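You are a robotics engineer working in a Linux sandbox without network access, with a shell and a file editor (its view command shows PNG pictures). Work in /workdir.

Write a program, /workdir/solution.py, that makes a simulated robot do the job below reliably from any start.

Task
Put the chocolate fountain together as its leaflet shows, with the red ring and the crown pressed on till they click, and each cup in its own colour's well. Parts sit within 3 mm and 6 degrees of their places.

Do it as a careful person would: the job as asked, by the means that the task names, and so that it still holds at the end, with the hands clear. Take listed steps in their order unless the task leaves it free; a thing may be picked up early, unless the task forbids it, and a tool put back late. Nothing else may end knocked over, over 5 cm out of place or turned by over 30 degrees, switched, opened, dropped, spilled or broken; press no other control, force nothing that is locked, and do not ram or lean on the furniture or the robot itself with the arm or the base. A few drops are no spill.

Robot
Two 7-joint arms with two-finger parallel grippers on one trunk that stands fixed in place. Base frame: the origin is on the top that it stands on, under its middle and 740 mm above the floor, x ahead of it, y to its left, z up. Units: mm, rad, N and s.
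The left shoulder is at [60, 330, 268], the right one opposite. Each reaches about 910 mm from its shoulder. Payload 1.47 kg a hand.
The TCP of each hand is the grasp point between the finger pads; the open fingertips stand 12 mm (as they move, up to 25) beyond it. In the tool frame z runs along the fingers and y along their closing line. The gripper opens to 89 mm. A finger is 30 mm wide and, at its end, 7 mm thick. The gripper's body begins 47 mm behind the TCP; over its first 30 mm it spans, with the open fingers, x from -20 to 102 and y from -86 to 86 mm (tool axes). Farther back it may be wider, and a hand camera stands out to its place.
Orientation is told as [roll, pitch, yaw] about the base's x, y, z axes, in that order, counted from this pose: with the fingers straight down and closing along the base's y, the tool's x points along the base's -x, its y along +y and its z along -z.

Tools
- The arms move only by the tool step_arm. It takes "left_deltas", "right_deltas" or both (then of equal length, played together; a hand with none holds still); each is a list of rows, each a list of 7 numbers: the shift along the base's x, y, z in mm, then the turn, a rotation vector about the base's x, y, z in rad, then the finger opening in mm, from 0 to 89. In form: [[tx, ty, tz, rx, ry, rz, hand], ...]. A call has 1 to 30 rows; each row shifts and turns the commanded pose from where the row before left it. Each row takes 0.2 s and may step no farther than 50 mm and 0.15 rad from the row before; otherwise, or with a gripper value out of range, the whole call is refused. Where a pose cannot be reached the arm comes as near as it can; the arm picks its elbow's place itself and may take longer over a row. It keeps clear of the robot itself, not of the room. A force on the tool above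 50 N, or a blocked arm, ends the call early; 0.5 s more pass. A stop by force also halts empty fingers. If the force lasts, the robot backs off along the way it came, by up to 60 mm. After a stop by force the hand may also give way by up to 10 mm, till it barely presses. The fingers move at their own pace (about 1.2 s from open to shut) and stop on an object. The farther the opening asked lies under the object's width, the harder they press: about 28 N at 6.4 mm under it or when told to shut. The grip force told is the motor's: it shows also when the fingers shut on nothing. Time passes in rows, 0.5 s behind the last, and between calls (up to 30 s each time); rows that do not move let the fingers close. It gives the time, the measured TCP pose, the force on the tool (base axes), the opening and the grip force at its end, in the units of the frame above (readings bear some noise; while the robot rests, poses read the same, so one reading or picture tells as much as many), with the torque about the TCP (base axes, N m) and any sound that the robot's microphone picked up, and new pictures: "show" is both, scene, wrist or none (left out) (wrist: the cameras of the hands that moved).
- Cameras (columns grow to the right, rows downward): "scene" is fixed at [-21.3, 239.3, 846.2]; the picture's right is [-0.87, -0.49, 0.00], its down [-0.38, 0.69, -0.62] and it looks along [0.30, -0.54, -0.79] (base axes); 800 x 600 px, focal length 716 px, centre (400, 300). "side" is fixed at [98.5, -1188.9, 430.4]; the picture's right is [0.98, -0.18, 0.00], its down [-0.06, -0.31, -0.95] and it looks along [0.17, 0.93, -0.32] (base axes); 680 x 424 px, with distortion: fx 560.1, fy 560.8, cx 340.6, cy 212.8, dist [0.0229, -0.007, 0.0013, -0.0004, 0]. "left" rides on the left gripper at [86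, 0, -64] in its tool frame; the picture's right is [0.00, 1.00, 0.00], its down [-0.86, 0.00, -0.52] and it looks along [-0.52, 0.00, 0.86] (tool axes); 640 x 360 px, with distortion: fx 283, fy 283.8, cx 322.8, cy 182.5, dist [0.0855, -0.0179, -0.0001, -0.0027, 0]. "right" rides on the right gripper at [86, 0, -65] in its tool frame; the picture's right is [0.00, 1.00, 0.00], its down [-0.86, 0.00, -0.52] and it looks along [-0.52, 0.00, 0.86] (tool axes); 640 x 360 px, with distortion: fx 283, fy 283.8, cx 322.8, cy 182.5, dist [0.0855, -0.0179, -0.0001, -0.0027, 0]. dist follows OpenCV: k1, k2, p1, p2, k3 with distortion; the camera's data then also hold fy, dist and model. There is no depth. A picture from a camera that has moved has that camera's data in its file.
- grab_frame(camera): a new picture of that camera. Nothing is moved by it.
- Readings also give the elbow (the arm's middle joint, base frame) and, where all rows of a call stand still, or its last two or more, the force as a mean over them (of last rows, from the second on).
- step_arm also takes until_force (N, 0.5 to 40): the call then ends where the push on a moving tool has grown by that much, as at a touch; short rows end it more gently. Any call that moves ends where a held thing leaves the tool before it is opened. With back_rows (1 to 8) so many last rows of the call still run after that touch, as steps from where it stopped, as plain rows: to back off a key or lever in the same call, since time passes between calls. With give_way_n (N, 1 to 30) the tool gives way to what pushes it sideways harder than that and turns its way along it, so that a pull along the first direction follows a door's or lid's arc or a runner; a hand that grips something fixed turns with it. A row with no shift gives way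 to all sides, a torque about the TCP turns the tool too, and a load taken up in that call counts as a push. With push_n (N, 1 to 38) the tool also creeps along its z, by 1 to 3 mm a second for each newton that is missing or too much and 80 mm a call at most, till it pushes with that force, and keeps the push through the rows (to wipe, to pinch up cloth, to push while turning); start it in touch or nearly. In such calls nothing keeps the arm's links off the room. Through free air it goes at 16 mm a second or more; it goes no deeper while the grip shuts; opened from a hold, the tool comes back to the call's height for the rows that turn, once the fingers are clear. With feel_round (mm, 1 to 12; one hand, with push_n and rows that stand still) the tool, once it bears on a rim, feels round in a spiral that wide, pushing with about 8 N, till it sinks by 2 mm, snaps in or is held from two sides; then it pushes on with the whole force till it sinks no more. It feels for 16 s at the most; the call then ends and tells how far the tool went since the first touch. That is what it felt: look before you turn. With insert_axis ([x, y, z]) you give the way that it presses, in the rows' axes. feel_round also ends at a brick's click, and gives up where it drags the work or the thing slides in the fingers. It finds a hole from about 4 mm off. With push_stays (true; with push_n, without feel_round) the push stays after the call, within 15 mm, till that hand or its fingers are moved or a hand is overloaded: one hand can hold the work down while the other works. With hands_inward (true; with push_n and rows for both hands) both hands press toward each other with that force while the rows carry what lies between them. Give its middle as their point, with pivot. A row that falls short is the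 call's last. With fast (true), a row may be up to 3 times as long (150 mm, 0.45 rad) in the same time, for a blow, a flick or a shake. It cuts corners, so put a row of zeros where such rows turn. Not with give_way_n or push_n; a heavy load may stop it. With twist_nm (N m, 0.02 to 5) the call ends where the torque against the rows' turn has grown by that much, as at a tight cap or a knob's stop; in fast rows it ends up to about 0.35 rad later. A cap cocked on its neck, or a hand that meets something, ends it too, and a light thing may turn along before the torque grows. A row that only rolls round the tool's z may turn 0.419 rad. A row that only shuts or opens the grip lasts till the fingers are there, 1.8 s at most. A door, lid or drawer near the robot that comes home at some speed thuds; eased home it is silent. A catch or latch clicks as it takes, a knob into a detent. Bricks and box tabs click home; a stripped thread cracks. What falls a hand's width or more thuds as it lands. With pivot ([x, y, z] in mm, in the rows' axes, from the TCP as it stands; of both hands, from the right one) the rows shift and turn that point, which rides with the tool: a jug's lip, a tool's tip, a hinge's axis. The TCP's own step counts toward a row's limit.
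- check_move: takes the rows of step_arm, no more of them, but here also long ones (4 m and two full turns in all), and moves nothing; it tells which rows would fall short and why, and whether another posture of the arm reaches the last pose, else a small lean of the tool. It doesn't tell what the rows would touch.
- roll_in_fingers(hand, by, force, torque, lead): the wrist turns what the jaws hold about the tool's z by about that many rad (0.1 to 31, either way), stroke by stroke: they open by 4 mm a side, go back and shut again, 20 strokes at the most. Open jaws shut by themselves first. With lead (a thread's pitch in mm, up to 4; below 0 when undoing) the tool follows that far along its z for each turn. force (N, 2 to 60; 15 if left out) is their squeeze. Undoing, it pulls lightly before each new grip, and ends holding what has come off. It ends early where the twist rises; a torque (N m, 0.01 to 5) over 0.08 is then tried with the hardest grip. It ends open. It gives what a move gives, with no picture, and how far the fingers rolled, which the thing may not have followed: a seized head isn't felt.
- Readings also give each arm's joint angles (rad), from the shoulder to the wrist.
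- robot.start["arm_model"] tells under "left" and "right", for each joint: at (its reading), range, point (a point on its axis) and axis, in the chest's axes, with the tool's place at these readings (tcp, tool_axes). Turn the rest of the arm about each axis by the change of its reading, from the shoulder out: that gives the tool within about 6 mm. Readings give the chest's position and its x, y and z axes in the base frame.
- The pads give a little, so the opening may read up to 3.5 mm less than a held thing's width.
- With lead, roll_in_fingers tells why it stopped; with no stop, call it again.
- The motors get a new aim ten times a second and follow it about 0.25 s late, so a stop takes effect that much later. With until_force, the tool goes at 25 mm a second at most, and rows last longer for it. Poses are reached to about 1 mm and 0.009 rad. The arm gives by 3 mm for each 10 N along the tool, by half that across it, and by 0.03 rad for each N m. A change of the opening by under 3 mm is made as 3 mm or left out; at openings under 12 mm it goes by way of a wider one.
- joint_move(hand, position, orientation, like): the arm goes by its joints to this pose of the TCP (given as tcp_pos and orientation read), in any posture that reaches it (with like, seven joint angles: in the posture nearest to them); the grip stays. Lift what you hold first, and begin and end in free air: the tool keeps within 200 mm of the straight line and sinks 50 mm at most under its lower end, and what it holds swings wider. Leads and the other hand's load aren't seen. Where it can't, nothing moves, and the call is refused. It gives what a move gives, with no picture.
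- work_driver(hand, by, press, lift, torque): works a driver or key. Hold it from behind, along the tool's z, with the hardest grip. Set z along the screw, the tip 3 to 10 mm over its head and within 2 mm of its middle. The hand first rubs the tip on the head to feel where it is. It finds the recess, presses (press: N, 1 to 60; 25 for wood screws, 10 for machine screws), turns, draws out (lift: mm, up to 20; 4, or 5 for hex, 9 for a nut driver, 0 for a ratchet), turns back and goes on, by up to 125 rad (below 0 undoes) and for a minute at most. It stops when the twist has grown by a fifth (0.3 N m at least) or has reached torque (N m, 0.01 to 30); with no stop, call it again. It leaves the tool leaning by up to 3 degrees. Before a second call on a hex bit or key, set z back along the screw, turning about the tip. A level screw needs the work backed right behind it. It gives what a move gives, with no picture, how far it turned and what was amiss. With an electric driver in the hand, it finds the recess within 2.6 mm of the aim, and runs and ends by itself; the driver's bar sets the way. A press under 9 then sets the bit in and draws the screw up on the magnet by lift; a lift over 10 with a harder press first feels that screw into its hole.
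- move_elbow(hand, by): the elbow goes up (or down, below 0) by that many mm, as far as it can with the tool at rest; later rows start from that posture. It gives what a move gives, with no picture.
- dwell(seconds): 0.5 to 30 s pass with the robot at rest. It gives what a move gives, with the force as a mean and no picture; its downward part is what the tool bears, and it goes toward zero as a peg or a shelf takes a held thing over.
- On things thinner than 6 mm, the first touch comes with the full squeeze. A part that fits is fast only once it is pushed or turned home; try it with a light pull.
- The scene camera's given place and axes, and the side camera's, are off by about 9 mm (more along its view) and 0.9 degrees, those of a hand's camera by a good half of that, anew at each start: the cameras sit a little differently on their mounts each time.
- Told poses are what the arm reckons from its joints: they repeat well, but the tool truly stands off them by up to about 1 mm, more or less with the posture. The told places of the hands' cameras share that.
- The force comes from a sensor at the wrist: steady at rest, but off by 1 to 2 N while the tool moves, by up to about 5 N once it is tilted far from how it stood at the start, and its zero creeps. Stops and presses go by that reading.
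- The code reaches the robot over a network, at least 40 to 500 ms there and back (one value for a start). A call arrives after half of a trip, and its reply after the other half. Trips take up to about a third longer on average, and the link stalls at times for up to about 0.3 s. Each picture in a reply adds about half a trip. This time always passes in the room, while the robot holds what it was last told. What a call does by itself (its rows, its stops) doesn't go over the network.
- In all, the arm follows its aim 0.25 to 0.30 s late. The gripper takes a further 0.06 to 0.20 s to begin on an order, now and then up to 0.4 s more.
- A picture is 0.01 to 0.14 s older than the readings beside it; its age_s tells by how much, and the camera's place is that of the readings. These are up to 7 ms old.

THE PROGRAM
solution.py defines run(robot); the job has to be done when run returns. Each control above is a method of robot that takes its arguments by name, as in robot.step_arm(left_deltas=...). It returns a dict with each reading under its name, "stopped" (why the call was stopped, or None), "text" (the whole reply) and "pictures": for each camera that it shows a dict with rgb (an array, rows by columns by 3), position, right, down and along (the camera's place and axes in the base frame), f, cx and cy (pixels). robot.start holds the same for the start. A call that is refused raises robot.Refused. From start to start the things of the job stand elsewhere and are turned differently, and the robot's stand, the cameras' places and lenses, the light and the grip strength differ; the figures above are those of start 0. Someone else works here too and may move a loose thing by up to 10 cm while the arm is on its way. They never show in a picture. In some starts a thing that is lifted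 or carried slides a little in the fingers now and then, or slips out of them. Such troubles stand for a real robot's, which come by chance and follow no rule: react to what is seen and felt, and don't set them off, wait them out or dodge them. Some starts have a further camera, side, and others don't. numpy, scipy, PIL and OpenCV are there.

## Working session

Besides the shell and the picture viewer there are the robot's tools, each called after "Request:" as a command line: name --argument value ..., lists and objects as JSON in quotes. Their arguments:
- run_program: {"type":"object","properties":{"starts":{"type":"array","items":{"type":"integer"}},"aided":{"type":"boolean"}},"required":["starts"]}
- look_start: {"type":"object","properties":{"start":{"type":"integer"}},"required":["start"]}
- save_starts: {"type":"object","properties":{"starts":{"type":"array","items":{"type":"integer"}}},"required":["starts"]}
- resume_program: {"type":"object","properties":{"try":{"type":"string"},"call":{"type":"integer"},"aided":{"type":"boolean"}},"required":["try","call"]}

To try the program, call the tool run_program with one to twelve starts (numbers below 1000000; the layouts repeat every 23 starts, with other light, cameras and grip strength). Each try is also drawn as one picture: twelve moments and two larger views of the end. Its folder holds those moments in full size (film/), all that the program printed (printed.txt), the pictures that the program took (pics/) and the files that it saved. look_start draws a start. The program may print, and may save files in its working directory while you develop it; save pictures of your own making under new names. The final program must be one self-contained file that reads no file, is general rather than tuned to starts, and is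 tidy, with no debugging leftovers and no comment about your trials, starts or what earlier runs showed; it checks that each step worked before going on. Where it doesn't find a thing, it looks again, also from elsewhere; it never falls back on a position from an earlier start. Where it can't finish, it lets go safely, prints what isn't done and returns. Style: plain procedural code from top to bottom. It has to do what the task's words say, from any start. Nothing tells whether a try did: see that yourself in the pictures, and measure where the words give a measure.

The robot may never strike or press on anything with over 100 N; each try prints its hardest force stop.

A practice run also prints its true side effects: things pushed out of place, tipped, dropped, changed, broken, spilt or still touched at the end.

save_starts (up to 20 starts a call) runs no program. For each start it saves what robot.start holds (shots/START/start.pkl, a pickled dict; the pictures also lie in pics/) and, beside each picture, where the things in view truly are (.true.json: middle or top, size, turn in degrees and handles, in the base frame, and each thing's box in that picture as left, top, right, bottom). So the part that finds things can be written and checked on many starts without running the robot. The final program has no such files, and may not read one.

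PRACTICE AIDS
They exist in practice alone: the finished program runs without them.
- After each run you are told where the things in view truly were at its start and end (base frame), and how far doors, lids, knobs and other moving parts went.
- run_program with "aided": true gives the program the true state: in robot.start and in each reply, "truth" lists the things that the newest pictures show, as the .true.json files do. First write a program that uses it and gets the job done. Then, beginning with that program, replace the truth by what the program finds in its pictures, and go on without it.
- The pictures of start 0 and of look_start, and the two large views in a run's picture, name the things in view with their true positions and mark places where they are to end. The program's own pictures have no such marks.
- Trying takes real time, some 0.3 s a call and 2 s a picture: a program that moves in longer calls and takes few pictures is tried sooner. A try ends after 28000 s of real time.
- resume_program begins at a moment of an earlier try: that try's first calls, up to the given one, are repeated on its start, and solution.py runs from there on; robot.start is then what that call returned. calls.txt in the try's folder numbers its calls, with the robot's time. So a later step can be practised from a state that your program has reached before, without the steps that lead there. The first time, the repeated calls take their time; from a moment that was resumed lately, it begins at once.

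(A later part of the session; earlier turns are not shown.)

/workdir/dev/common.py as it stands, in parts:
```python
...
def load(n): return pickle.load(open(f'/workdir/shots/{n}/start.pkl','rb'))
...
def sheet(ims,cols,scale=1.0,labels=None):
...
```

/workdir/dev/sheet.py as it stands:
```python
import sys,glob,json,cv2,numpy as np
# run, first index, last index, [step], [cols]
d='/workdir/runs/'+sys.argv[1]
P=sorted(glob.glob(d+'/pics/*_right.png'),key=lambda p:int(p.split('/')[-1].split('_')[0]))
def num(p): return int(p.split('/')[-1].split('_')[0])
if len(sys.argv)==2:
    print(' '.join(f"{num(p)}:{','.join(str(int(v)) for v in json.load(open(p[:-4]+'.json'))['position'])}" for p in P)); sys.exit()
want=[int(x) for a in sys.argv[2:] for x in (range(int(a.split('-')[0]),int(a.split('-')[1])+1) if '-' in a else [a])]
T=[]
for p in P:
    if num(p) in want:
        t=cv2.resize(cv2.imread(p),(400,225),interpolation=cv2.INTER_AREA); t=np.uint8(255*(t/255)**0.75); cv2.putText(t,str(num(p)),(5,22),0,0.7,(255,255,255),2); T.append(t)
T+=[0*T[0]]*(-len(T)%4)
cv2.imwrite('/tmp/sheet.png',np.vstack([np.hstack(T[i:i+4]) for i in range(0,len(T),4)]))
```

View /tmp/sheet.png

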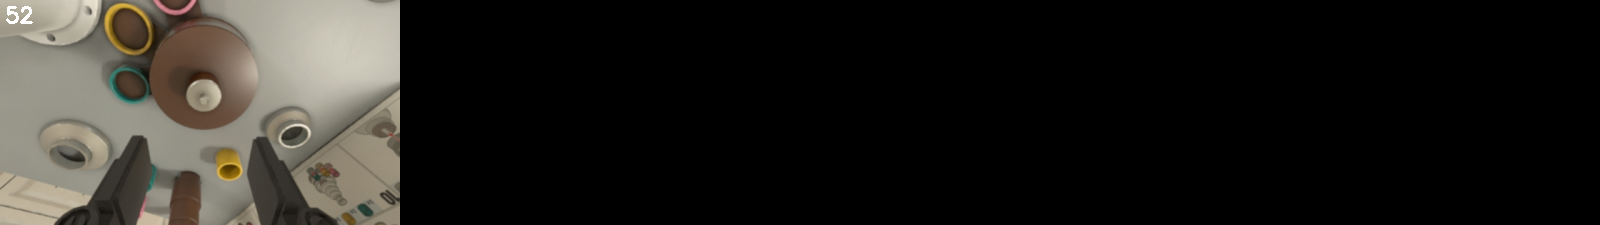

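```bash
cd /workdir; python3 dev/sheet.py 029_start128; cat runs/029_start128/printed.txt; ls runs/029_start128/film
```

```text
0:-18,-731,394 5:220,-622,399 8:380,-622,399 10:299,-541,400 13:299,-301,399 15:381,-462,400 19:220,100,400 22:300,180,399 24:380,100,399 27:299,-59,399 30:219,-459,399 37:378,-141,400 39:219,-222,399 47:208,-406,236 50:337,-346,236 52:208,-255,236 63:340,-328,243 70:339,-327,164 75:339,-327,144 86:248,-382,236 88:377,-323,236 91:248,-233,236 99:142,-189,194 105:143,-185,113 113:222,-652,400 116:383,-652,400 118:301,-571,399 124:301,-331,400 126:383,-491,400 130:222,70,400 132:302,150,399 134:383,69,400 137:301,-89,400 140:222,-489,400 146:381,-170,400 148:222,-252,399 154:247,-382,236 156:377,-307,236 159:260,-225,236 164:193,-23,194 170:193,-22,115 176:193,-22,94 187:248,-232,222 190:248,-231,193 202:247,-231,225 210:435,-20,189 213:435,-22,109 219:435,-21,89 231:356,-248,216 235:356,-249,188 256:355,-249,232 261:366,-704,261 266:365,-705,164 273:365,-705,144 283:366,-348,271 285:367,-351,244 313:352,-371,318 316:238,-598,399 318:398,-598,399 320:317,-518,399 323:318,-278,399 325:399,-438,399 328:238,124,399 331:318,204,400 333:398,123,400 335:318,-35,400 340:238,-435,400 344:397,-116,400 347:238,-198,400 351:235,-373,236 353:376,-321,236 355:261,-225,236 359:190,-627,399 361:350,-627,399 363:269,-547,400 365:270,-307,400 368:351,-467,399 372:190,95,400 374:269,174,400 376:350,94,400 378:269,-64,399 381:190,-465,400 386:348,-146,400 388:189,-227,400 394:247,-382,235 396:375,-322,236 398:246,-232,236 403:244,-638,399 405:404,-638,399 407:325,-558,399 409:324,-317,399 412:405,-478,399 415:245,83,400 417:325,164,400 419:405,84,399 421:325,-75,399 423:244,-476,399 428:404,-156,400 430:244,-237,400 436:246,-382,236 438:376,-322,237 440:247,-231,236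 445:212,-592,400 447:372,-593,399 449:291,-513,400 451:291,-273,400 454:373,-432,400 457:212,129,399 459:292,209,400 461:372,129,399 463:292,-31,400 466:212,-431,400 470:371,-111,400 472:212,-192,400 479:247,-382,236 481:378,-306,236 483:248,-231,236 488:206,-648,400 490:365,-649,399 492:285,-568,400 494:285,-329,399 496:368,-488,400 499:206,73,399 502:286,153,399 504:366,73,399 506:286,-87,399 508:206,-486,400 513:364,-168,399 515:205,-249,400 521:246,-382,236 523:377,-307,237 525:247,-232,237 530:248,-612,399 532:407,-611,400 534:327,-531,400 536:327,-292,399 538:408,-451,400 541:248,110,399 544:328,190,399 547:408,110,400 550:326,-49,399 553:248,-450,399 557:406,-131,399 560:247,-211,399 564:235,-374,236 566:376,-322,236 568:261,-225,236 572:191,-611,399 574:352,-610,400 576:271,-530,400 578:271,-291,400 580:353,-450,399 584:192,111,400 586:272,191,400 588:352,111,399 590:271,-48,399 593:191,-449,400 599:350,-129,399 601:191,-210,400 606:247,-382,236 608:376,-322,237 610:247,-231,236 616:233,-649,399 618:392,-649,400 620:312,-568,399 622:311,-328,399 624:393,-489,399 627:232,72,399 629:313,152,400 631:392,72,399 633:312,-87,400 635:232,-487,399 640:391,-167,399 642:231,-249,399 648:246,-382,236 650:376,-322,236 652:247,-231,236 659:263,177,260 665:229,-593,399 667:389,-593,399 669:308,-513,399 671:307,-273,399 673:389,-433,399 676:229,128,400 678:309,208,400 680:388,128,399 682:308,-31,400 685:229,-431,399 689:387,-112,399 692:228,-192,400 698:247,-382,236 700:376,-322,236 702:247,-231,236 708:193,-637,399 710:353,-637,400 712:274,-557,400 714:273,-317,400 716:355,-477,399 720:193,84,399 722:273,164,400 724:353,84,400 726:273,-75,400 729:193,-475,400 734:352,-155,399 736:193,-237,399 742:247,-382,236 744:376,-322,236 746:261,-225,236 751:249,-628,400 753:409,-628,400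 755:329,-548,400 757:328,-307,400 759:410,-467,400 762:248,93,400 764:329,173,399 766:408,93,399 768:329,-66,399 770:249,-465,399 774:407,-148,399 776:248,-228,400 783:248,-382,236 785:377,-322,236 787:247,-231,236
The bowl was not taken; trying again
The auger was not taken; trying again
Not done: auger, tower, large tier, medium tier, small tier, crown, pink cup, yellow cup, teal cup
00_0s.png
01_36s.png
02_109s.png
03_156s.png
04_218s.png
05_335s.png
06_510s.png
07_785s.png
08_988s.png
09_1157s.png
10_1438s.png
11_1638s.png
```

```bash
cd /workdir; python3 - <<'E'
import cv2,numpy as np
T=[cv2.imread(f'runs/029_start128/pics/{n:03d}_right.png') for n in (273,285,313,323)]
T=[np.uint8(255*(t/255)**0.75) for t in T]
cv2.imwrite('/tmp/sheet.png',np.vstack([np.hstack(T[:2]),np.hstack(T[2:])]))
E
sed -n 284,315p runs/029_start128/calls.txt
```

```text
284 517.6 s joint_move
285 518.5 s step_arm
286 520.2 s joint_move
287 522.0 s joint_move
288 523.0 s step_arm
289 524.5 s joint_move
290 526.0 s joint_move
291 527.0 s step_arm
292 529.0 s joint_move
293 530.8 s step_arm
294 533.2 s joint_move
295 534.3 s step_arm
296 536.0 s joint_move
297 537.5 s joint_move
298 539.1 s joint_move
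299 540.1 s step_arm
300 541.9 s joint_move
301 544.3 s joint_move
302 546.0 s joint_move
303 547.7 s step_arm
304 551.4 s joint_move
305 554.9 s joint_move
306 555.8 s step_arm
307 587.6 s step_arm
308 589.4 s joint_move
309 590.3 s step_arm
310 593.8 s joint_move
311 594.7 s step_arm
312 598.2 s joint_move
313 599.1 s step_arm
314 601.2 s step_arm
315 603.1 s step_arm
```

View /tmp/sheet.png

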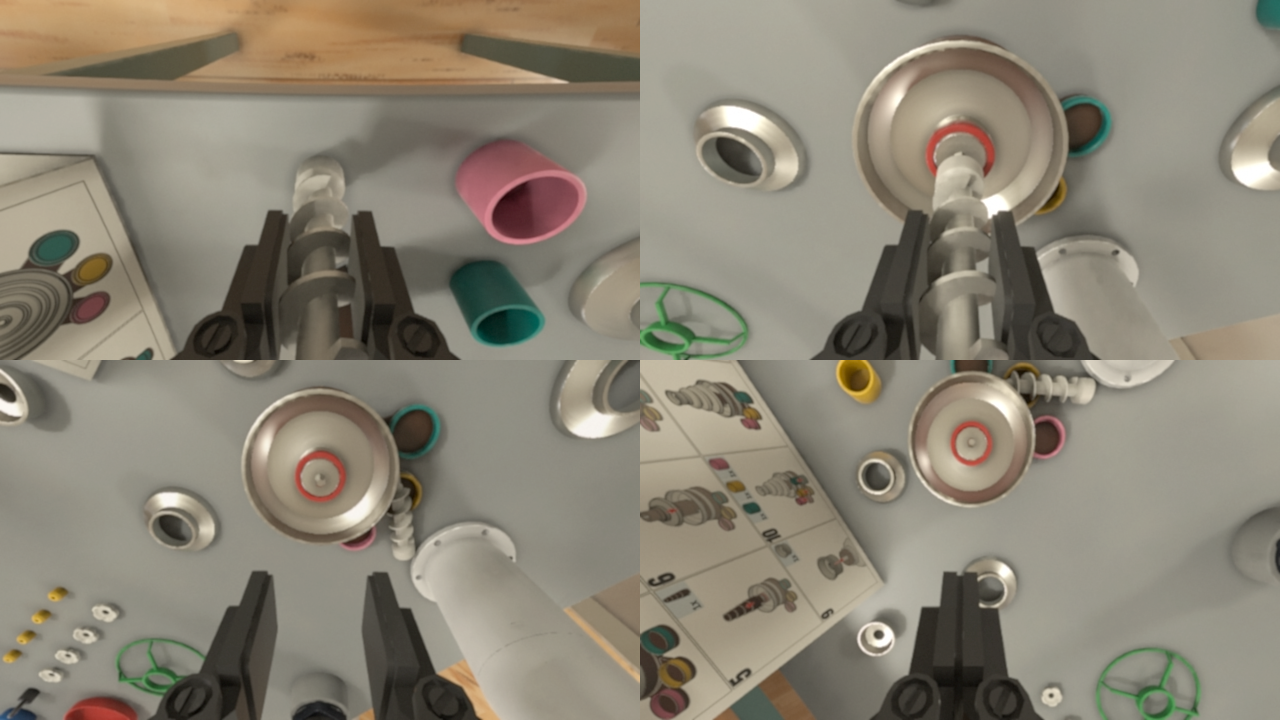

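```bash
cd /workdir; awk '$2>455 && $2<503' runs/029_start128/calls.txt | tr '\n' ';'; echo; cat dev/devlog.py 2>/dev/null || cat src/devlog.py; grep -h " play " runs/02[0-9]_*/notes.txt | awk '{print $4}' | tr '\n' ' '; python3 - <<'E'
import json,pickle
for n in (285,313):
    print(json.load(open(f'/workdir/runs/029_start128/pics/{n}_right.json')))
L=pickle.load(open('/workdir/runs/029_start128/log.pkl','rb'))
print(type(L),len(L))
E
```

```text
245 455.4 s step_arm;246 456.4 s step_arm;247 458.1 s step_arm;248 459.0 s step_arm;249 460.3 s step_arm;250 461.2 s step_arm;251 462.1 s step_arm;252 464.5 s step_arm;253 465.5 s step_arm;254 466.8 s step_arm;255 468.4 s step_arm;256 469.3 s step_arm;257 470.6 s step_arm;258 472.4 s step_arm;259 473.3 s step_arm;260 475.4 s step_arm;261 478.0 s step_arm;262 478.9 s step_arm;263 479.9 s step_arm;264 480.8 s step_arm;265 481.7 s step_arm;266 482.9 s step_arm;267 483.8 s step_arm;268 484.7 s step_arm;269 487.4 s step_arm;270 493.4 s step_arm;271 494.5 s step_arm;272 495.9 s step_arm;273 498.0 s step_arm;274 498.9 s step_arm;275 500.6 s step_arm;276 502.4 s joint_move;
import pickle, numpy as np, sys, copy
LOG=[]; trace=[]; LINES=[]
def _state():
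    f=sys._getframe(1)
    while 'state' not in f.f_globals: f=f.f_back
    return f.f_globals['state']
def fmt(x):
    if isinstance(x,(float,np.floating)): return '%.2f'%x
    if isinstance(x,np.ndarray): return '['+' '.join('%.1f'%v for v in x.ravel())+']'
    if isinstance(x,tuple): return '('+' '.join(map(fmt,x))+')'
    return str(x)
def note(*a):
    s=_state(); line='%3d %4.0f '%(len(LOG)-1,s['reading']['clock'])+' '.join(map(fmt,a)); LINES.append(line)
    if s.get('loud'): print(line)
    else: open('notes.txt','a').write(line+'\n')
def mount():
    s=_state(); return (s['mount']*[1,1,1,500,500,500],s.get('residual'))
def record(r):
    s=_state(); p=dict(r['pictures']['right']); p.update(tag=sys._getframe(2).f_code.co_name,state={k:v for k,v in r.items() if k not in('pictures',)},truth=r.get('truth'),
        mem=copy.deepcopy({k:v for k,v in s.items() if k in('mount','base','wells','loose','fitted','hold','leaflets','table colour')}))
    import cv2; p['png']=cv2.imencode('.jpg',p.pop('rgb'),[cv2.IMWRITE_JPEG_QUALITY,98])[1]
    LOG.append(p)
def dump():
    import resource,time
    note('end rss',resource.getrusage(0).ru_maxrss//1024,'cpu',time.process_time())
    pickle.dump(LOG,open('log.pkl','wb'))
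23.49 19.37 22.00 16.10 20.40 17.19 15.30 23.49 23.15 22.53 23.89 22.99 24.25 24.35 24.29 22.06 23.26 22.69 24.06 20.40 22.46 21.77 {'position': [367.1, -351.4, 244.1], 'right': [-0.5009, -0.8655, -0.0026], 'down': [-0.7437, 0.4289, 0.5128], 'along': [-0.4428, 0.2589, -0.8585], 'f': 283.0, 'cx': 322.8, 'cy': 182.5, 'fy': 283.8, 'dist': [0.0855, -0.0179, -0.0001, -0.0027, 0], 'model': 'radial', 'age_s': 0.026}
{'position': [352.1, -371.7, 318.3], 'right': [-0.7268, -0.6869, 0.0032], 'down': [-0.5847, 0.6211, 0.5219], 'along': [-0.3604, 0.3774, -0.853], 'f': 283.0, 'cx': 322.8, 'cy': 182.5, 'fy': 283.8, 'dist': [0.0855, -0.0179, -0.0001, -0.0027, 0], 'model': 'radial', 'age_s': 0.044}
<class 'list'> 222
```

```bash
cd /workdir; grep -n -A22 "ring lean" runs/029_start134/notes.txt | cut -c1-250; cat runs/029_start134/printed.txt | cut -c1-200 | uniq -c | head -60; grep -n "SECTION\b" -A14 src/b_vision.py | sed -n 1,40p
```

```text
21: 26  241 ring lean 0 10.00
22- 27  252    seen 0.96 [-0.4 0.4 0.0]
23- 28  259    seen 0.95 [-0.7 0.2 0.0]
24- 29  270    held 0.92 [-0.6 0.8 0.0] -0.00 43.50
25- 29  282    carried True True 20.83 [(0.02, 0, 50), (0.03, 0, 95), (0.05, 1, 109), (0.09, 1, 111), (0.08, 1, 126)] None
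26- 30  286    held 0.89 [-0.3 0.5 0.0] -0.00 43.50
27- 30  286    fountain 0.81 [0.5 -0.1 0.0] 0.00
28- 31  291    held 0.91 [0.1 -0.1 -0.0] -0.00 43.50
29- 31  291    fountain 0.80 [-0.0 0.1 0.0] -0.00
30- 31  299    lowered True [0.3 0.4 4.8] 
31- 31  302    pressed [0.2 -0.1 -0.2]  3 [[-1, 0, 3], [-3, 0, 6], [-2, 2, 10]]
32- 31  305    lowered True [0.3 0.3 4.8] 
33- 31  310    pressed [0.0 0.1 -0.3]  4 [[2, -1, 2], [-2, 0, 6], [-2, 2, 9], [-3, -1, 14]]
34- 31  313    lowered True [-0.4 0.6 1.6] 
35- 31  322    pressed [0.2 0.4 -4.8]  9 [[-4, -1, 17], [-3, 2, 17], [-1, 1, 17], [-1, -1, 15]]
36- 32  329    seated 0.85 [0.4 -0.8 -1.5]
37- 33  338    fountain 0.87 [-0.0 0.4 0.0] 0.00
38- 33  396    pressed [1.6 0.9 -1.2]  37 [[0, 4, 10], [-1, 6, 14], [2, 4, 17], [3, 6, 19]]
39- 34  408    fountain 0.71 [-0.6 0.0 0.0] 0.00
40- 34  428    pressed [-1.7 -0.1 -11.6]  13 [[0, -2, 13], [0, -2, 13], [1, -2, 5], [-4, -4, 9]]
41- 35  437    fountain 0.66 [-0.4 0.0 0.0] 0.01
42- 35  446    pressed [0.0 0.1 -3.3]  5 [[0, 0, 0], [-2, 0, 3], [-2, 2, 6], [-4, 1, 7]]
43- 36  454    fountain 0.57 [0.3 -0.1 0.0] 0.00
      1 A move ended early at [ 306. -313.  100.]: stopped in row 1 (right hand): the held thing left the tool
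      1 A move ended early at [ 308. -312.  101.]: stopped in row 1 (right hand): the held thing left the tool
      1 A move ended early at [ 306. -312.  101.]: stopped in row 1 (right hand): the held thing left the tool
      1 A move ended early at [ 306. -312.  100.]: stopped in row 1 (right hand): the held thing left the tool
      1 A move ended early at [ 305. -312.  100.]: stopped in row 1 (right hand): the held thing left the tool
      1 A move ended early at [ 306. -312.  101.]: stopped in row 1 (right hand): the held thing left the tool
      1 A move ended early at [ 305. -312.   98.]: stopped in row 1 (right hand): the held thing left the tool
      1 Not done: the ring was not heard to click
      1 A move ended early at [ 300. -313.  230.]: stopped in row 2 (right hand): the held thing left the tool
      1 All parts are seen in their places
6:SECTION = {
7-    "base": [(17, 75), (17, 50), (58, 50), (62.5, 0), (0, 0), (0, 75)],
8-    "well": [(20.4, 19), (24.2, 19), (24, 0), (0, 0), (0, 11), (20.3, 11)],
9-    "bowl": [(63, 28), (66, 28), (63.5, 11.5), (53, 0), (21, 0), (17.2, 4), (17.2, 16), (21, 16), (21, 4), (49, 4),
10-             (60.5, 14)],
11-    "ring": [(17.2, 9.5), (22, 9), (21.6, 0), (17.2, 1)],
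12-    "auger": [(4, 122), (4, 102), (5.5, 102), (5.5, 14), (12.5, 14), (12.5, 0), (0, 0), (0, 122)],
13-    "tower": [(14.3, 136), (17.3, 135), (17.3, 111), (20.3, 110.5), (20.3, 83), (23.3, 82.5), (23.3, 53), (26.3, 52),
14-              (26.2, 0), (14.3, 0)],
15-    "large tier": [(23.9, 27), (27.3, 27), (27.3, 15.5), (48, 9.2), (51.8, 0), (23.9, 12.6)],
16-    "medium tier": [(20.9, 27), (24.3, 27), (24.3, 15.5), (39, 9.2), (42.8, 0), (20.9, 12.6)],
17-    "small tier": [(17.9, 27), (21.3, 27), (21.3, 15.5), (31, 9.2), (34.8, 0), (17.9, 12.6)],
18-    "crown": [(21.8, 24), (24.9, 24), (21, 12), (21, 0), (18, 0), (7.6, 12), (18, 12.5)],
19-    "cup": [(16.75, 34), (20.1, 34), (20, 0), (0, 0), (0, 6), (16.75, 6)],
20-}
--
57:    return max(z for _, z in SECTION[shape_of(name)])
58-
59-
60-def inside(shape, points, spin):
61-    radius, height = np.hypot(points[..., 0], points[..., 1]), points[..., 2]
62:    drawn = cv2.fillPoly(np.zeros((600, 300), np.uint8), [np.int32(4 * np.array(SECTION[shape]) + [0, 8])], 1)
63-    solid = drawn[np.int32(4 * height + 8).clip(0, 599), np.int32(4 * radius).clip(0, 299)] > 0
64-    if shape == "auger":
65-        wound = height - FLIGHT_PITCH * (np.arctan2(points[..., 1], points[..., 0]) - spin) / (2 * np.pi)
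66-        solid |= (radius < FLIGHT_RADIUS) & (height < FLIGHT_ENDS[1]) & (wound % FLIGHT_PITCH < FLIGHT_THICKNESS)
67-    return solid
68-
69-
70-def outline(name, spin, eye):
71-    """The edges of an upright thing that are seen from the eye: points, tangents, and their shift with its spin."""
72-    edges = []
73-    for shape, at in pieces_of(name, spin):
74:        section = np.array(SECTION[shape], float)
75-        towards = eye - at
76-        for (r, z), (r2, z2) in zip(section, np.roll(section, -1, 0)):
77-            angle = np.linspace(0, 2 * np.pi, int(9 * np.sqrt(r)), endpoint=False)
78-            edges.append((at + r * heading(angle) + z * UP, heading(angle + np.pi / 2), np.cross(UP, at)))
79-            if z - z2 < 8:
80-                continue
```

```bash
cd /workdir; cat src/d_exp.py; cat dev/build.py; grep -h " pressed .*snap" runs/02[0-9]_*/notes.txt | awk '{$1="";$2="";print}' | cut -c1-140 | head -90
```

```text
import os
START = int(os.getcwd().split('start')[-1]) if 'start' in os.getcwd() else 0


def experiment(robot):
    state['spare opening'] = 16
    park_left_arm(robot); survey(robot); study_base(robot)
    names = ["tower", "auger", CUPS[START % 3]]
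    for name in names:
        for attempt in range(3):
            if name not in state["loose"]: survey(robot)
            if name in state["loose"] and grasp(robot, name, state["loose"][name]): break
        else: continue
        point = free_spot(name, held_place()[0])
        yaw = carry(robot, name, table_station(name, point))
        if yaw is None: put_down(robot, name); continue
        cup = name in CUPS
        for sign in ((-1 if state["hold"][1][2, 0] * -1 < 0 else 1,) if cup else (1, -1)):
            tilted = yaw @ turn(1, sign * (np.pi / 2 if cup else 0.75))
            if cup and tool_for(point, tilted)[1][2, 2] > 0: tilted = yaw @ turn(1, -sign * np.pi / 2)
            flat = tilted[:, 2] * [1, 1, 0] / np.linalg.norm(tilted[:2, 2])
            foot = point - 0.4 * height_of(name) * flat + (LYING_RADIUS[shape_of(name)] * (1.5 if cup else 0.7) + 3) * UP
            tcp, axes = tool_for(foot, tilted)
            q, ok = follow(joints()[None], tcp[None], axes[None])
            if ok[0] and arm_clearance(q, 50, obstacles(name))[0] > 0 and hand_clearance(tcp, axes, 50, obstacles(name)) > 0: break
        else:
            note("cannot topple", name); put_down(robot, name); continue
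        move_to(robot, tcp + 70 * UP, axes); move_to(robot, tcp, axes, step=5, until_force=8)
        set_opening(robot, width_of(name) + 20); rise(robot, 150)
        state["loose"][name] = (foot * [1, 1, 0] + 25 * UP, turn(2, np.arctan2(flat[1], flat[0])) @ turn(1, np.pi / 2), 0)
        note("toppled", name, foot, flat)
    survey(robot)
    for name in names:
        for attempt in range(2):
            state["shunned"] = np.zeros(len(YAWS))
            if name in state["loose"] and is_lying(state["loose"][name]):
                note("lying", name, state["loose"][name][0], state["loose"][name][1][:, 2] * 100)
                fit_part(robot, name)


def cup_experiment(robot):
    state['spare opening'] = 16
    park_left_arm(robot); survey(robot); study_base(robot)
    def turn_it(name, wrongly=False):
        state["shunned"] = np.zeros(len(YAWS))
        if name not in state["loose"]: return note("not found", name)
        if wrongly: state["loose"][name] = end_for_end(name, state["loose"][name])
        note("turning", name, wrongly, state["loose"][name][0], state["loose"][name][1][:, 2])
        fit_part(robot, name)
        if name not in state["loose"]: state["loose"][name] = upright(tool_pose()[0] * [1, 1, 0])
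    for name in CUPS: turn_it(name, True)
    survey(robot)
    for k, name in enumerate(CUPS):
        if name in state["loose"] and is_lying(state["loose"][name]): turn_it(name, k == START % 3)
    survey(robot)
    for name in CUPS:
        note("step", name, do_step(robot, name))


def lying_experiment(robot):
    global plan_grasp, resting_yaws
    state['spare opening'] = 16
    park_left_arm(robot); survey(robot); study_base(robot)
    keep = plan_grasp, resting_yaws
    def leaning(name, point):
        state["hold"] = hold_for(name, 1.0)
        q, yaws, gaps, costs = plan_station(*table_station(name, point))
        if not len(q): return None
        best = np.argmin(costs + 0.25 * joint_distance(q, joints())); return q[best], yaws[best]
    for name in ("bowl", "ring"): do_step(robot, name)
    plan_grasp = leaning
    ok = grasp(robot, "auger", state["loose"]["auger"])
    resting_yaws = lambda: YAWS @ turn(1, np.copysign(np.pi / 2, state["hold"][1][2][0]))
    if ok: rise(robot, 100); put_down(robot, "auger")
    plan_grasp, resting_yaws = keep
    note("laid down", ok)
    note("step", do_step(robot, "auger"))
import sys,re
final=len(sys.argv)>1 and sys.argv[1]=='final'
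out=[]
for f in ('a_motion','b_vision','c_job')+(() if final else ('d_exp',)):
    for l in open(f'/workdir/src/{f}.py').read().split('\n'):
        if re.match(r'from (a_motion|b_vision) import',l): continue
        if l.startswith('from devlog') and not final: l="import sys; sys.path.insert(0,'/workdir/dev'); from devlog import *"
        if final and l.rstrip().endswith('# DEV'): continue
        if '# FINAL ' in l:
            if not final: continue
            l=l.replace('# FINAL ','')
        if not final and 'print("   ' in l: l=l.replace('print(','note(')
        out.append(l)
s=re.sub(r'\n{4,}','\n\n\n','\n'.join(out)).rstrip()+'\n'
open('/workdir/solution.py','w').write(s); compile(s,'solution.py','exec'); print(s.count('\n'),'lines')
  pressed [227.6 -178.2 72.0] snap [[-1.0, -1.0, 8.0], [-2.0, -1.0, 10.0], [-0.0, 3.0, 7.0]] None
  pressed [226.4 -179.3 200.5] snap [[-2.0, -2.0, 24.0], [-2.0, -2.0, 24.0], [-1.0, -1.0, 26.0]] stopped in row 1 (right hand): the held thi
  pressed [258.2 -102.3 75.2] snap [[-1.0, -1.0, 8.0], [-1.0, -2.0, 10.0], [-2.0, -1.0, 12.0]] None
  pressed [258.8 -101.3 201.0] snap [[-2.0, -2.0, 13.0], [-2.0, -1.0, 14.0], [-2.0, -3.0, 16.0]] None
  pressed [327.1 -269.9 66.0] snap [[-3.0, -1.0, 12.0], [-4.0, -2.0, 15.0], [-5.0, -0.0, 17.0]] None
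  pressed [329.4 -268.6 201.7] snap [[-1.0, -1.0, 10.0], [-1.0, -0.0, 11.0], [-1.0, -0.0, 11.0]] stopped in row 1 (right hand): the held thi
  pressed [288.2 -338.1 77.0] snap [[-0.0, 1.0, 7.0], [-1.0, 1.0, 10.0], [-4.0, 1.0, 16.0]] stopped in row 1 (right hand): the held thing le
  pressed [288.7 -338.8 201.2] snap [[-1.0, -0.0, 16.0], [-3.0, -2.0, 17.0], [-3.0, -1.0, 18.0]] None
  pressed [296.3 -269.6 64.9] snap [[-6.0, -2.0, 28.0], [-6.0, -2.0, 29.0], [-4.0, -1.0, 28.0]] None
  pressed [296.6 -270.1 201.1] snap [[-4.0, -1.0, 19.0], [-2.0, -1.0, 20.0], [-6.0, -1.0, 24.0]] None
  pressed [201.1 -304.6 66.3] snap [[-2.0, -0.0, 9.0], [-2.0, 1.0, 15.0], [-1.0, -2.0, 15.0]] None
  pressed [202.0 -304.4 201.5] snap [[-3.0, -1.0, 25.0], [-3.0, 0.0, 27.0], [-3.0, -2.0, 28.0]] None
  pressed [287.5 -282.6 74.0] snap [[-2.0, 0.0, 10.0], [-2.0, 0.0, 15.0], [-3.0, 0.0, 14.0]] None
  pressed [287.6 -282.0 199.1] snap [[-4.0, -0.0, 26.0], [-5.0, -1.0, 28.0], [-3.0, -2.0, 29.0]] None
  pressed [343.3 -287.3 62.8] snap [[-2.0, -1.0, 18.0], [-4.0, -2.0, 20.0], [-4.0, 1.0, 21.0]] None
  pressed [342.8 -287.0 199.0] snap [[-3.0, -2.0, 18.0], [-3.0, -0.0, 19.0], [-4.0, -3.0, 20.0]] None
  pressed [281.4 -287.7 73.8] snap [[-4.0, -1.0, 23.0], [-3.0, -0.0, 25.0], [-4.0, 0.0, 28.0]] None
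  pressed [280.1 -286.1 198.3] snap [[-3.0, -0.0, 19.0], [-2.0, 0.0, 20.0], [-5.0, 0.0, 22.0]] None
  pressed [272.0 -399.8 72.5] snap [[-2.0, 0.0, 11.0], [-1.0, 1.0, 13.0], [-1.0, -1.0, 10.0]] None
  pressed [270.0 -400.6 200.8] snap [[-3.0, 1.0, 18.0], [-2.0, 2.0, 19.0], [-6.0, 0.0, 22.0]] None
  pressed [0.8 -0.2 -1.5] snap 7 [[-3, 0, 13], [-5, 1, 16], [-3, 1, 16], [-1, 0, 17]]
  pressed [0.0 -0.4 -1.8] snap 11 [[-1, 0, 16], [-2, 0, 18], [-1, 0, 21], [-2, 0, 22]]
  pressed [0.5 0.3 -1.9] snap 5 [[0, 0, 5], [-1, 0, 7], [-3, -1, 13], [0, 1, 9]]
  pressed [-0.1 -0.2 -1.4] snap 10 [[-1, 0, 14], [-2, 0, 16], [-1, 0, 18], [-2, 1, 18]]
  pressed [-0.4 0.0 -1.2] snap 7 [[-3, -2, 10], [-4, 1, 13], [-4, 1, 18], [-5, 0, 19]]
  pressed [0.1 0.1 -4.2] snap 6 [[-1, 0, 8], [0, 0, 10], [0, 0, 12], [-1, 0, 9]]
  pressed [0.2 0.0 -2.0] snap 8 [[-1, -5, 12], [-3, -3, 14], [-2, -4, 18], [-4, -4, 18]]
  pressed [-0.1 -0.6 -0.9] snap 11 [[-2, -4, 17], [-2, -4, 18], [0, 0, 14], [1, -1, 3]]
  pressed [0.4 -0.1 -2.0] snap 5 [[0, 1, 5], [-1, 1, 8], [-1, 0, 10], [0, 0, 8]]
  pressed [0.6 0.0 -2.2] snap 9 [[-2, 1, 13], [-3, -1, 14], [-3, -1, 15], [-3, 0, 16]]
  pressed [-0.2 0.0 -2.5] snap 8 [[-5, 2, 13], [-6, 0, 15], [-4, 1, 18], [-4, 2, 18]]
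  pressed [0.1 0.6 -1.7] snap 13 [[-2, 1, 21], [-2, 1, 23], [-2, 0, 25], [-2, 2, 26]]
  pressed [0.7 0.1 -1.0] snap 5 [[0, 0, 5], [0, -1, 8], [-2, -2, 13], [-1, -1, 14]]
  pressed [0.0 0.1 -1.7] snap 8 [[-2, -1, 11], [-1, -1, 13], [-1, -1, 14], [-3, -2, 16]]
  pressed [-0.1 -0.1 -3.1] snap 8 [[-2, -3, 10], [-4, -2, 12], [-3, -2, 14], [-4, -4, 18]]
  pressed [-0.3 0.2 -1.6] snap 12 [[-1, -1, 20], [-2, -1, 20], [0, -1, 20], [-3, -3, 24]]
  pressed [0.8 0.2 -2.0] snap 5 [[-1, 0, 5], [0, 0, 7], [-2, 0, 11], [-1, 0, 9]]
  pressed [-0.1 0.2 -1.3] snap 10 [[-1, -2, 13], [-2, -1, 17], [-3, -2, 18], [0, -1, 18]]
  pressed [0.1 -0.3 -1.7] snap 13 [[-1, -1, 26], [-1, 1, 28], [-2, 1, 30], [-1, -2, 30]]
  pressed [0.1 -0.2 -1.9] snap 9 [[-3, -1, 14], [-2, 0, 15], [-1, -1, 16], [-1, 1, 16]]
  pressed [0.0 -0.4 -1.6] snap 7 [[-3, -1, 13], [-4, 0, 16], [-3, 1, 18], [-3, 1, 18]]
  pressed [-0.3 0.6 -1.2] snap 11 [[-1, 0, 16], [-1, 0, 18], [-1, 0, 19], [-4, 2, 23]]
  pressed [0.3 0.0 -1.3] snap 4 [[1, -1, 2], [-1, 0, 5], [-1, -1, 7], [1, 0, 6]]
  pressed [-0.4 0.0 -1.7] snap 14 [[-4, 0, 24], [-3, 0, 25], [-4, -1, 26], [-2, 0, 26]]
  pressed [-0.2 -0.1 -1.5] snap 6 [[-2, -2, 9], [-2, -3, 12], [-2, -1, 15], [-2, -1, 17]]
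  pressed [-0.3 -0.2 -1.2] snap 10 [[-2, -1, 15], [-2, 1, 17], [-1, 0, 19], [-4, 1, 22]]
  pressed [-0.1 0.1 -2.4] snap 7 [[-2, 0, 11], [-3, 0, 13], [-4, 0, 17], [-2, -1, 16]]
  pressed [0.0 0.0 -4.7] snap 10 [[-1, 0, 15], [-2, -1, 17], [-1, 0, 18], [0, 1, 14]]
  pressed [0.0 0.0 -1.8] snap 5 [[-2, 0, 6], [-1, 1, 8], [-2, -1, 10], [-1, 1, 10]]
  pressed [-0.7 -0.3 -1.2] snap 17 [[-4, -1, 19], [-4, -1, 21], [-3, -2, 23], [-5, -1, 26]]
  pressed [0.0 -0.4 -2.0] snap 16 [[-6, 0, 28], [-2, 0, 25], [-2, 0, 27], [-2, -1, 28]]
  pressed [-0.8 -0.3 -2.0] snap 10 [[-1, -1, 14], [-1, 1, 16], [-2, 0, 17], [-5, 0, 19]]
  pressed [-0.7 0.2 -4.0] snap 5 [[0, 0, 5], [0, 0, 8], [0, -1, 11], [1, 2, 3]]
  pressed [-0.2 0.3 -1.9] snap 15 [[-3, 0, 24], [-2, 0, 24], [-2, 0, 26], [-5, 1, 29]]
  pressed [0.6 -0.8 -2.9] snap 7 [[-2, 1, 12], [-2, 0, 14], [-3, 0, 14], [-3, -1, 15]]
  pressed [0.0 0.2 -1.0] snap 8 [[-1, 1, 11], [-2, 1, 13], [-2, 0, 14], [-3, 1, 15]]
  pressed [-0.4 -0.2 -1.7] snap 7 [[-5, 2, 15], [-3, 1, 16], [-4, 1, 18], [-2, 2, 18]]
  pressed [0.1 0.2 -1.1] snap 11 [[-2, 0, 17], [-3, 1, 20], [-2, 1, 21], [-2, 2, 22]]
  pressed [0.4 -0.1 -3.8] snap 6 [[0, 1, 7], [-4, 1, 12], [-2, 1, 15], [0, 0, 11]]
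  pressed [0.0 -0.8 -1.8] snap 8 [[-2, 1, 11], [-3, 0, 13], [-1, 0, 15], [0, 0, 12]]
  pressed [0.6 0.0 -3.7] snap 10 [[-3, 0, 17], [-3, -1, 20], [-3, 2, 23], [-5, -1, 24]]
  pressed [-0.2 0.9 -1.6] snap 14 [[-2, 2, 23], [-2, 1, 25], [-2, 2, 26], [-3, 1, 28]]
  pressed [-0.5 0.0 -1.4] snap 10 [[-5, -3, 18], [-5, -2, 19], [-6, -3, 22], [-3, -3, 21]]
  pressed [0.0 -0.4 -1.9] snap 7 [[-1, 0, 10], [-2, 0, 14], [-3, -1, 18], [-3, -1, 18]]
  pressed [0.9 0.5 -3.6] snap 10 [[-5, 0, 19], [-4, 0, 20], [-5, 0, 23], [-1, 1, 16]]
```

```bash
cd /workdir
python3 - <<'E'
import pickle,cv2,numpy as np
L=pickle.load(open('runs/029_start134/log.pkl','rb'))
T=[]
for i in (31,32,33,34,35,36):
    p=L[i]; im=cv2.imdecode(p['png'],1)[...,::-1]
    s=p['state']; print(i,p['tag'],s['clock'],s['right_tcp_pos'],s['right_orientation'],s['right_gripper_width'],np.round(s['right_joint angles'],2), p['mem']['base'][0].round(1))
    print('   ',[(t.get('name'),t.get('middle'),t.get('size'),t.get('turn')) for t in (p['truth'] or []) if any(k in str(t.get('name')) for k in ('ring','bowl'))])
    T.append(cv2.resize(im[40:300,170:470],None,fx=1.6,fy=1.6))
cv2.imwrite('/tmp/sheet.png',np.vstack([np.hstack(T[:3]),np.hstack(T[3:])]))
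E
awk '$2>318 && $2<345' runs/029_start134/calls.txt | tr '\n' ';'
```

```text
31 insert 291.0 [304.4, -315.9, 123.3] [-0.004, -0.004, -0.526] 43.5 [ 0.82 -0.93 -0.82  2.9  -0.72  1.1  -1.99] [ 304.8 -314.     0. ]
    [('fountain bowl', None, [132.0, 132.0, 28.0], None), ('sealing ring', None, [42.0, 44.0, 10.0], None)]
32 fit_part 329.2 [302.0, -315.2, 167.4] [0.002, 0.0, -0.518] 52.0 [ 0.83 -1.01 -0.71  2.82 -0.62  1.26 -2.01] [ 304.8 -313.9    0. ]
    [('fountain bowl', None, [132.0, 132.0, 28.0], None), ('sealing ring', None, [42.0, 44.0, 10.0], None)]
33 press_till_click 337.7 [305.6, -313.4, 129.7] [-0.002, -0.002, -1.047] 36.0 [ 0.73 -0.86 -0.71  2.9  -0.61  1.06 -1.55] [ 304.8 -313.9    0. ]
    [('fountain bowl', None, [132.0, 132.0, 28.0], None), ('sealing ring', None, [42.0, 44.0, 10.0], None)]
34 press_till_click 408.5 [305.0, -314.0, 128.8] [0.0, -0.002, -0.345] 42.2 [ 0.7  -0.85 -0.69  2.9  -0.59  1.04 -2.26] [ 304.8 -313.5    0. ]
    [('fountain bowl', None, [132.0, 132.0, 28.0], None), ('sealing ring', None, [42.0, 44.0, 10.0], None)]
35 press_till_click 436.9 [304.0, -313.7, 129.3] [0.0, -0.002, -1.916] 42.2 [ 0.71 -0.86 -0.7   2.9  -0.59  1.06 -0.69] [ 304.2 -313.4    0. ]
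    [('fountain bowl', None, [132.0, 132.0, 28.0], None), ('sealing ring', None, [42.0, 44.0, 10.0], None)]
36 press_till_click 454.3 [303.5, -313.2, 129.1] [0.0, 0.0, -2.614] 42.2 [ 0.7  -0.86 -0.68  2.91 -0.58  1.05  0.  ] [ 303.7 -313.4    0. ]
    [('fountain bowl', None, [132.0, 132.0, 28.0], None), ('sealing ring', None, [42.0, 44.0, 10.0], None)]
175 319.1 s step_arm;176 320.1 s step_arm;177 321.1 s step_arm;178 322.2 s step_arm;179 323.6 s step_arm;180 324.7 s step_arm;181 326.2 s step_arm;182 328.2 s step_arm;183 329.2 s step_arm;184 330.9 s step_arm;185 332.3 s step_arm;186 334.6 s step_arm;187 335.7 s step_arm;188 336.7 s step_arm;189 337.7 s step_arm;190 339.4 s step_arm;191 340.4 s step_arm;192 341.5 s step_arm;193 344.2 s step_arm;
```

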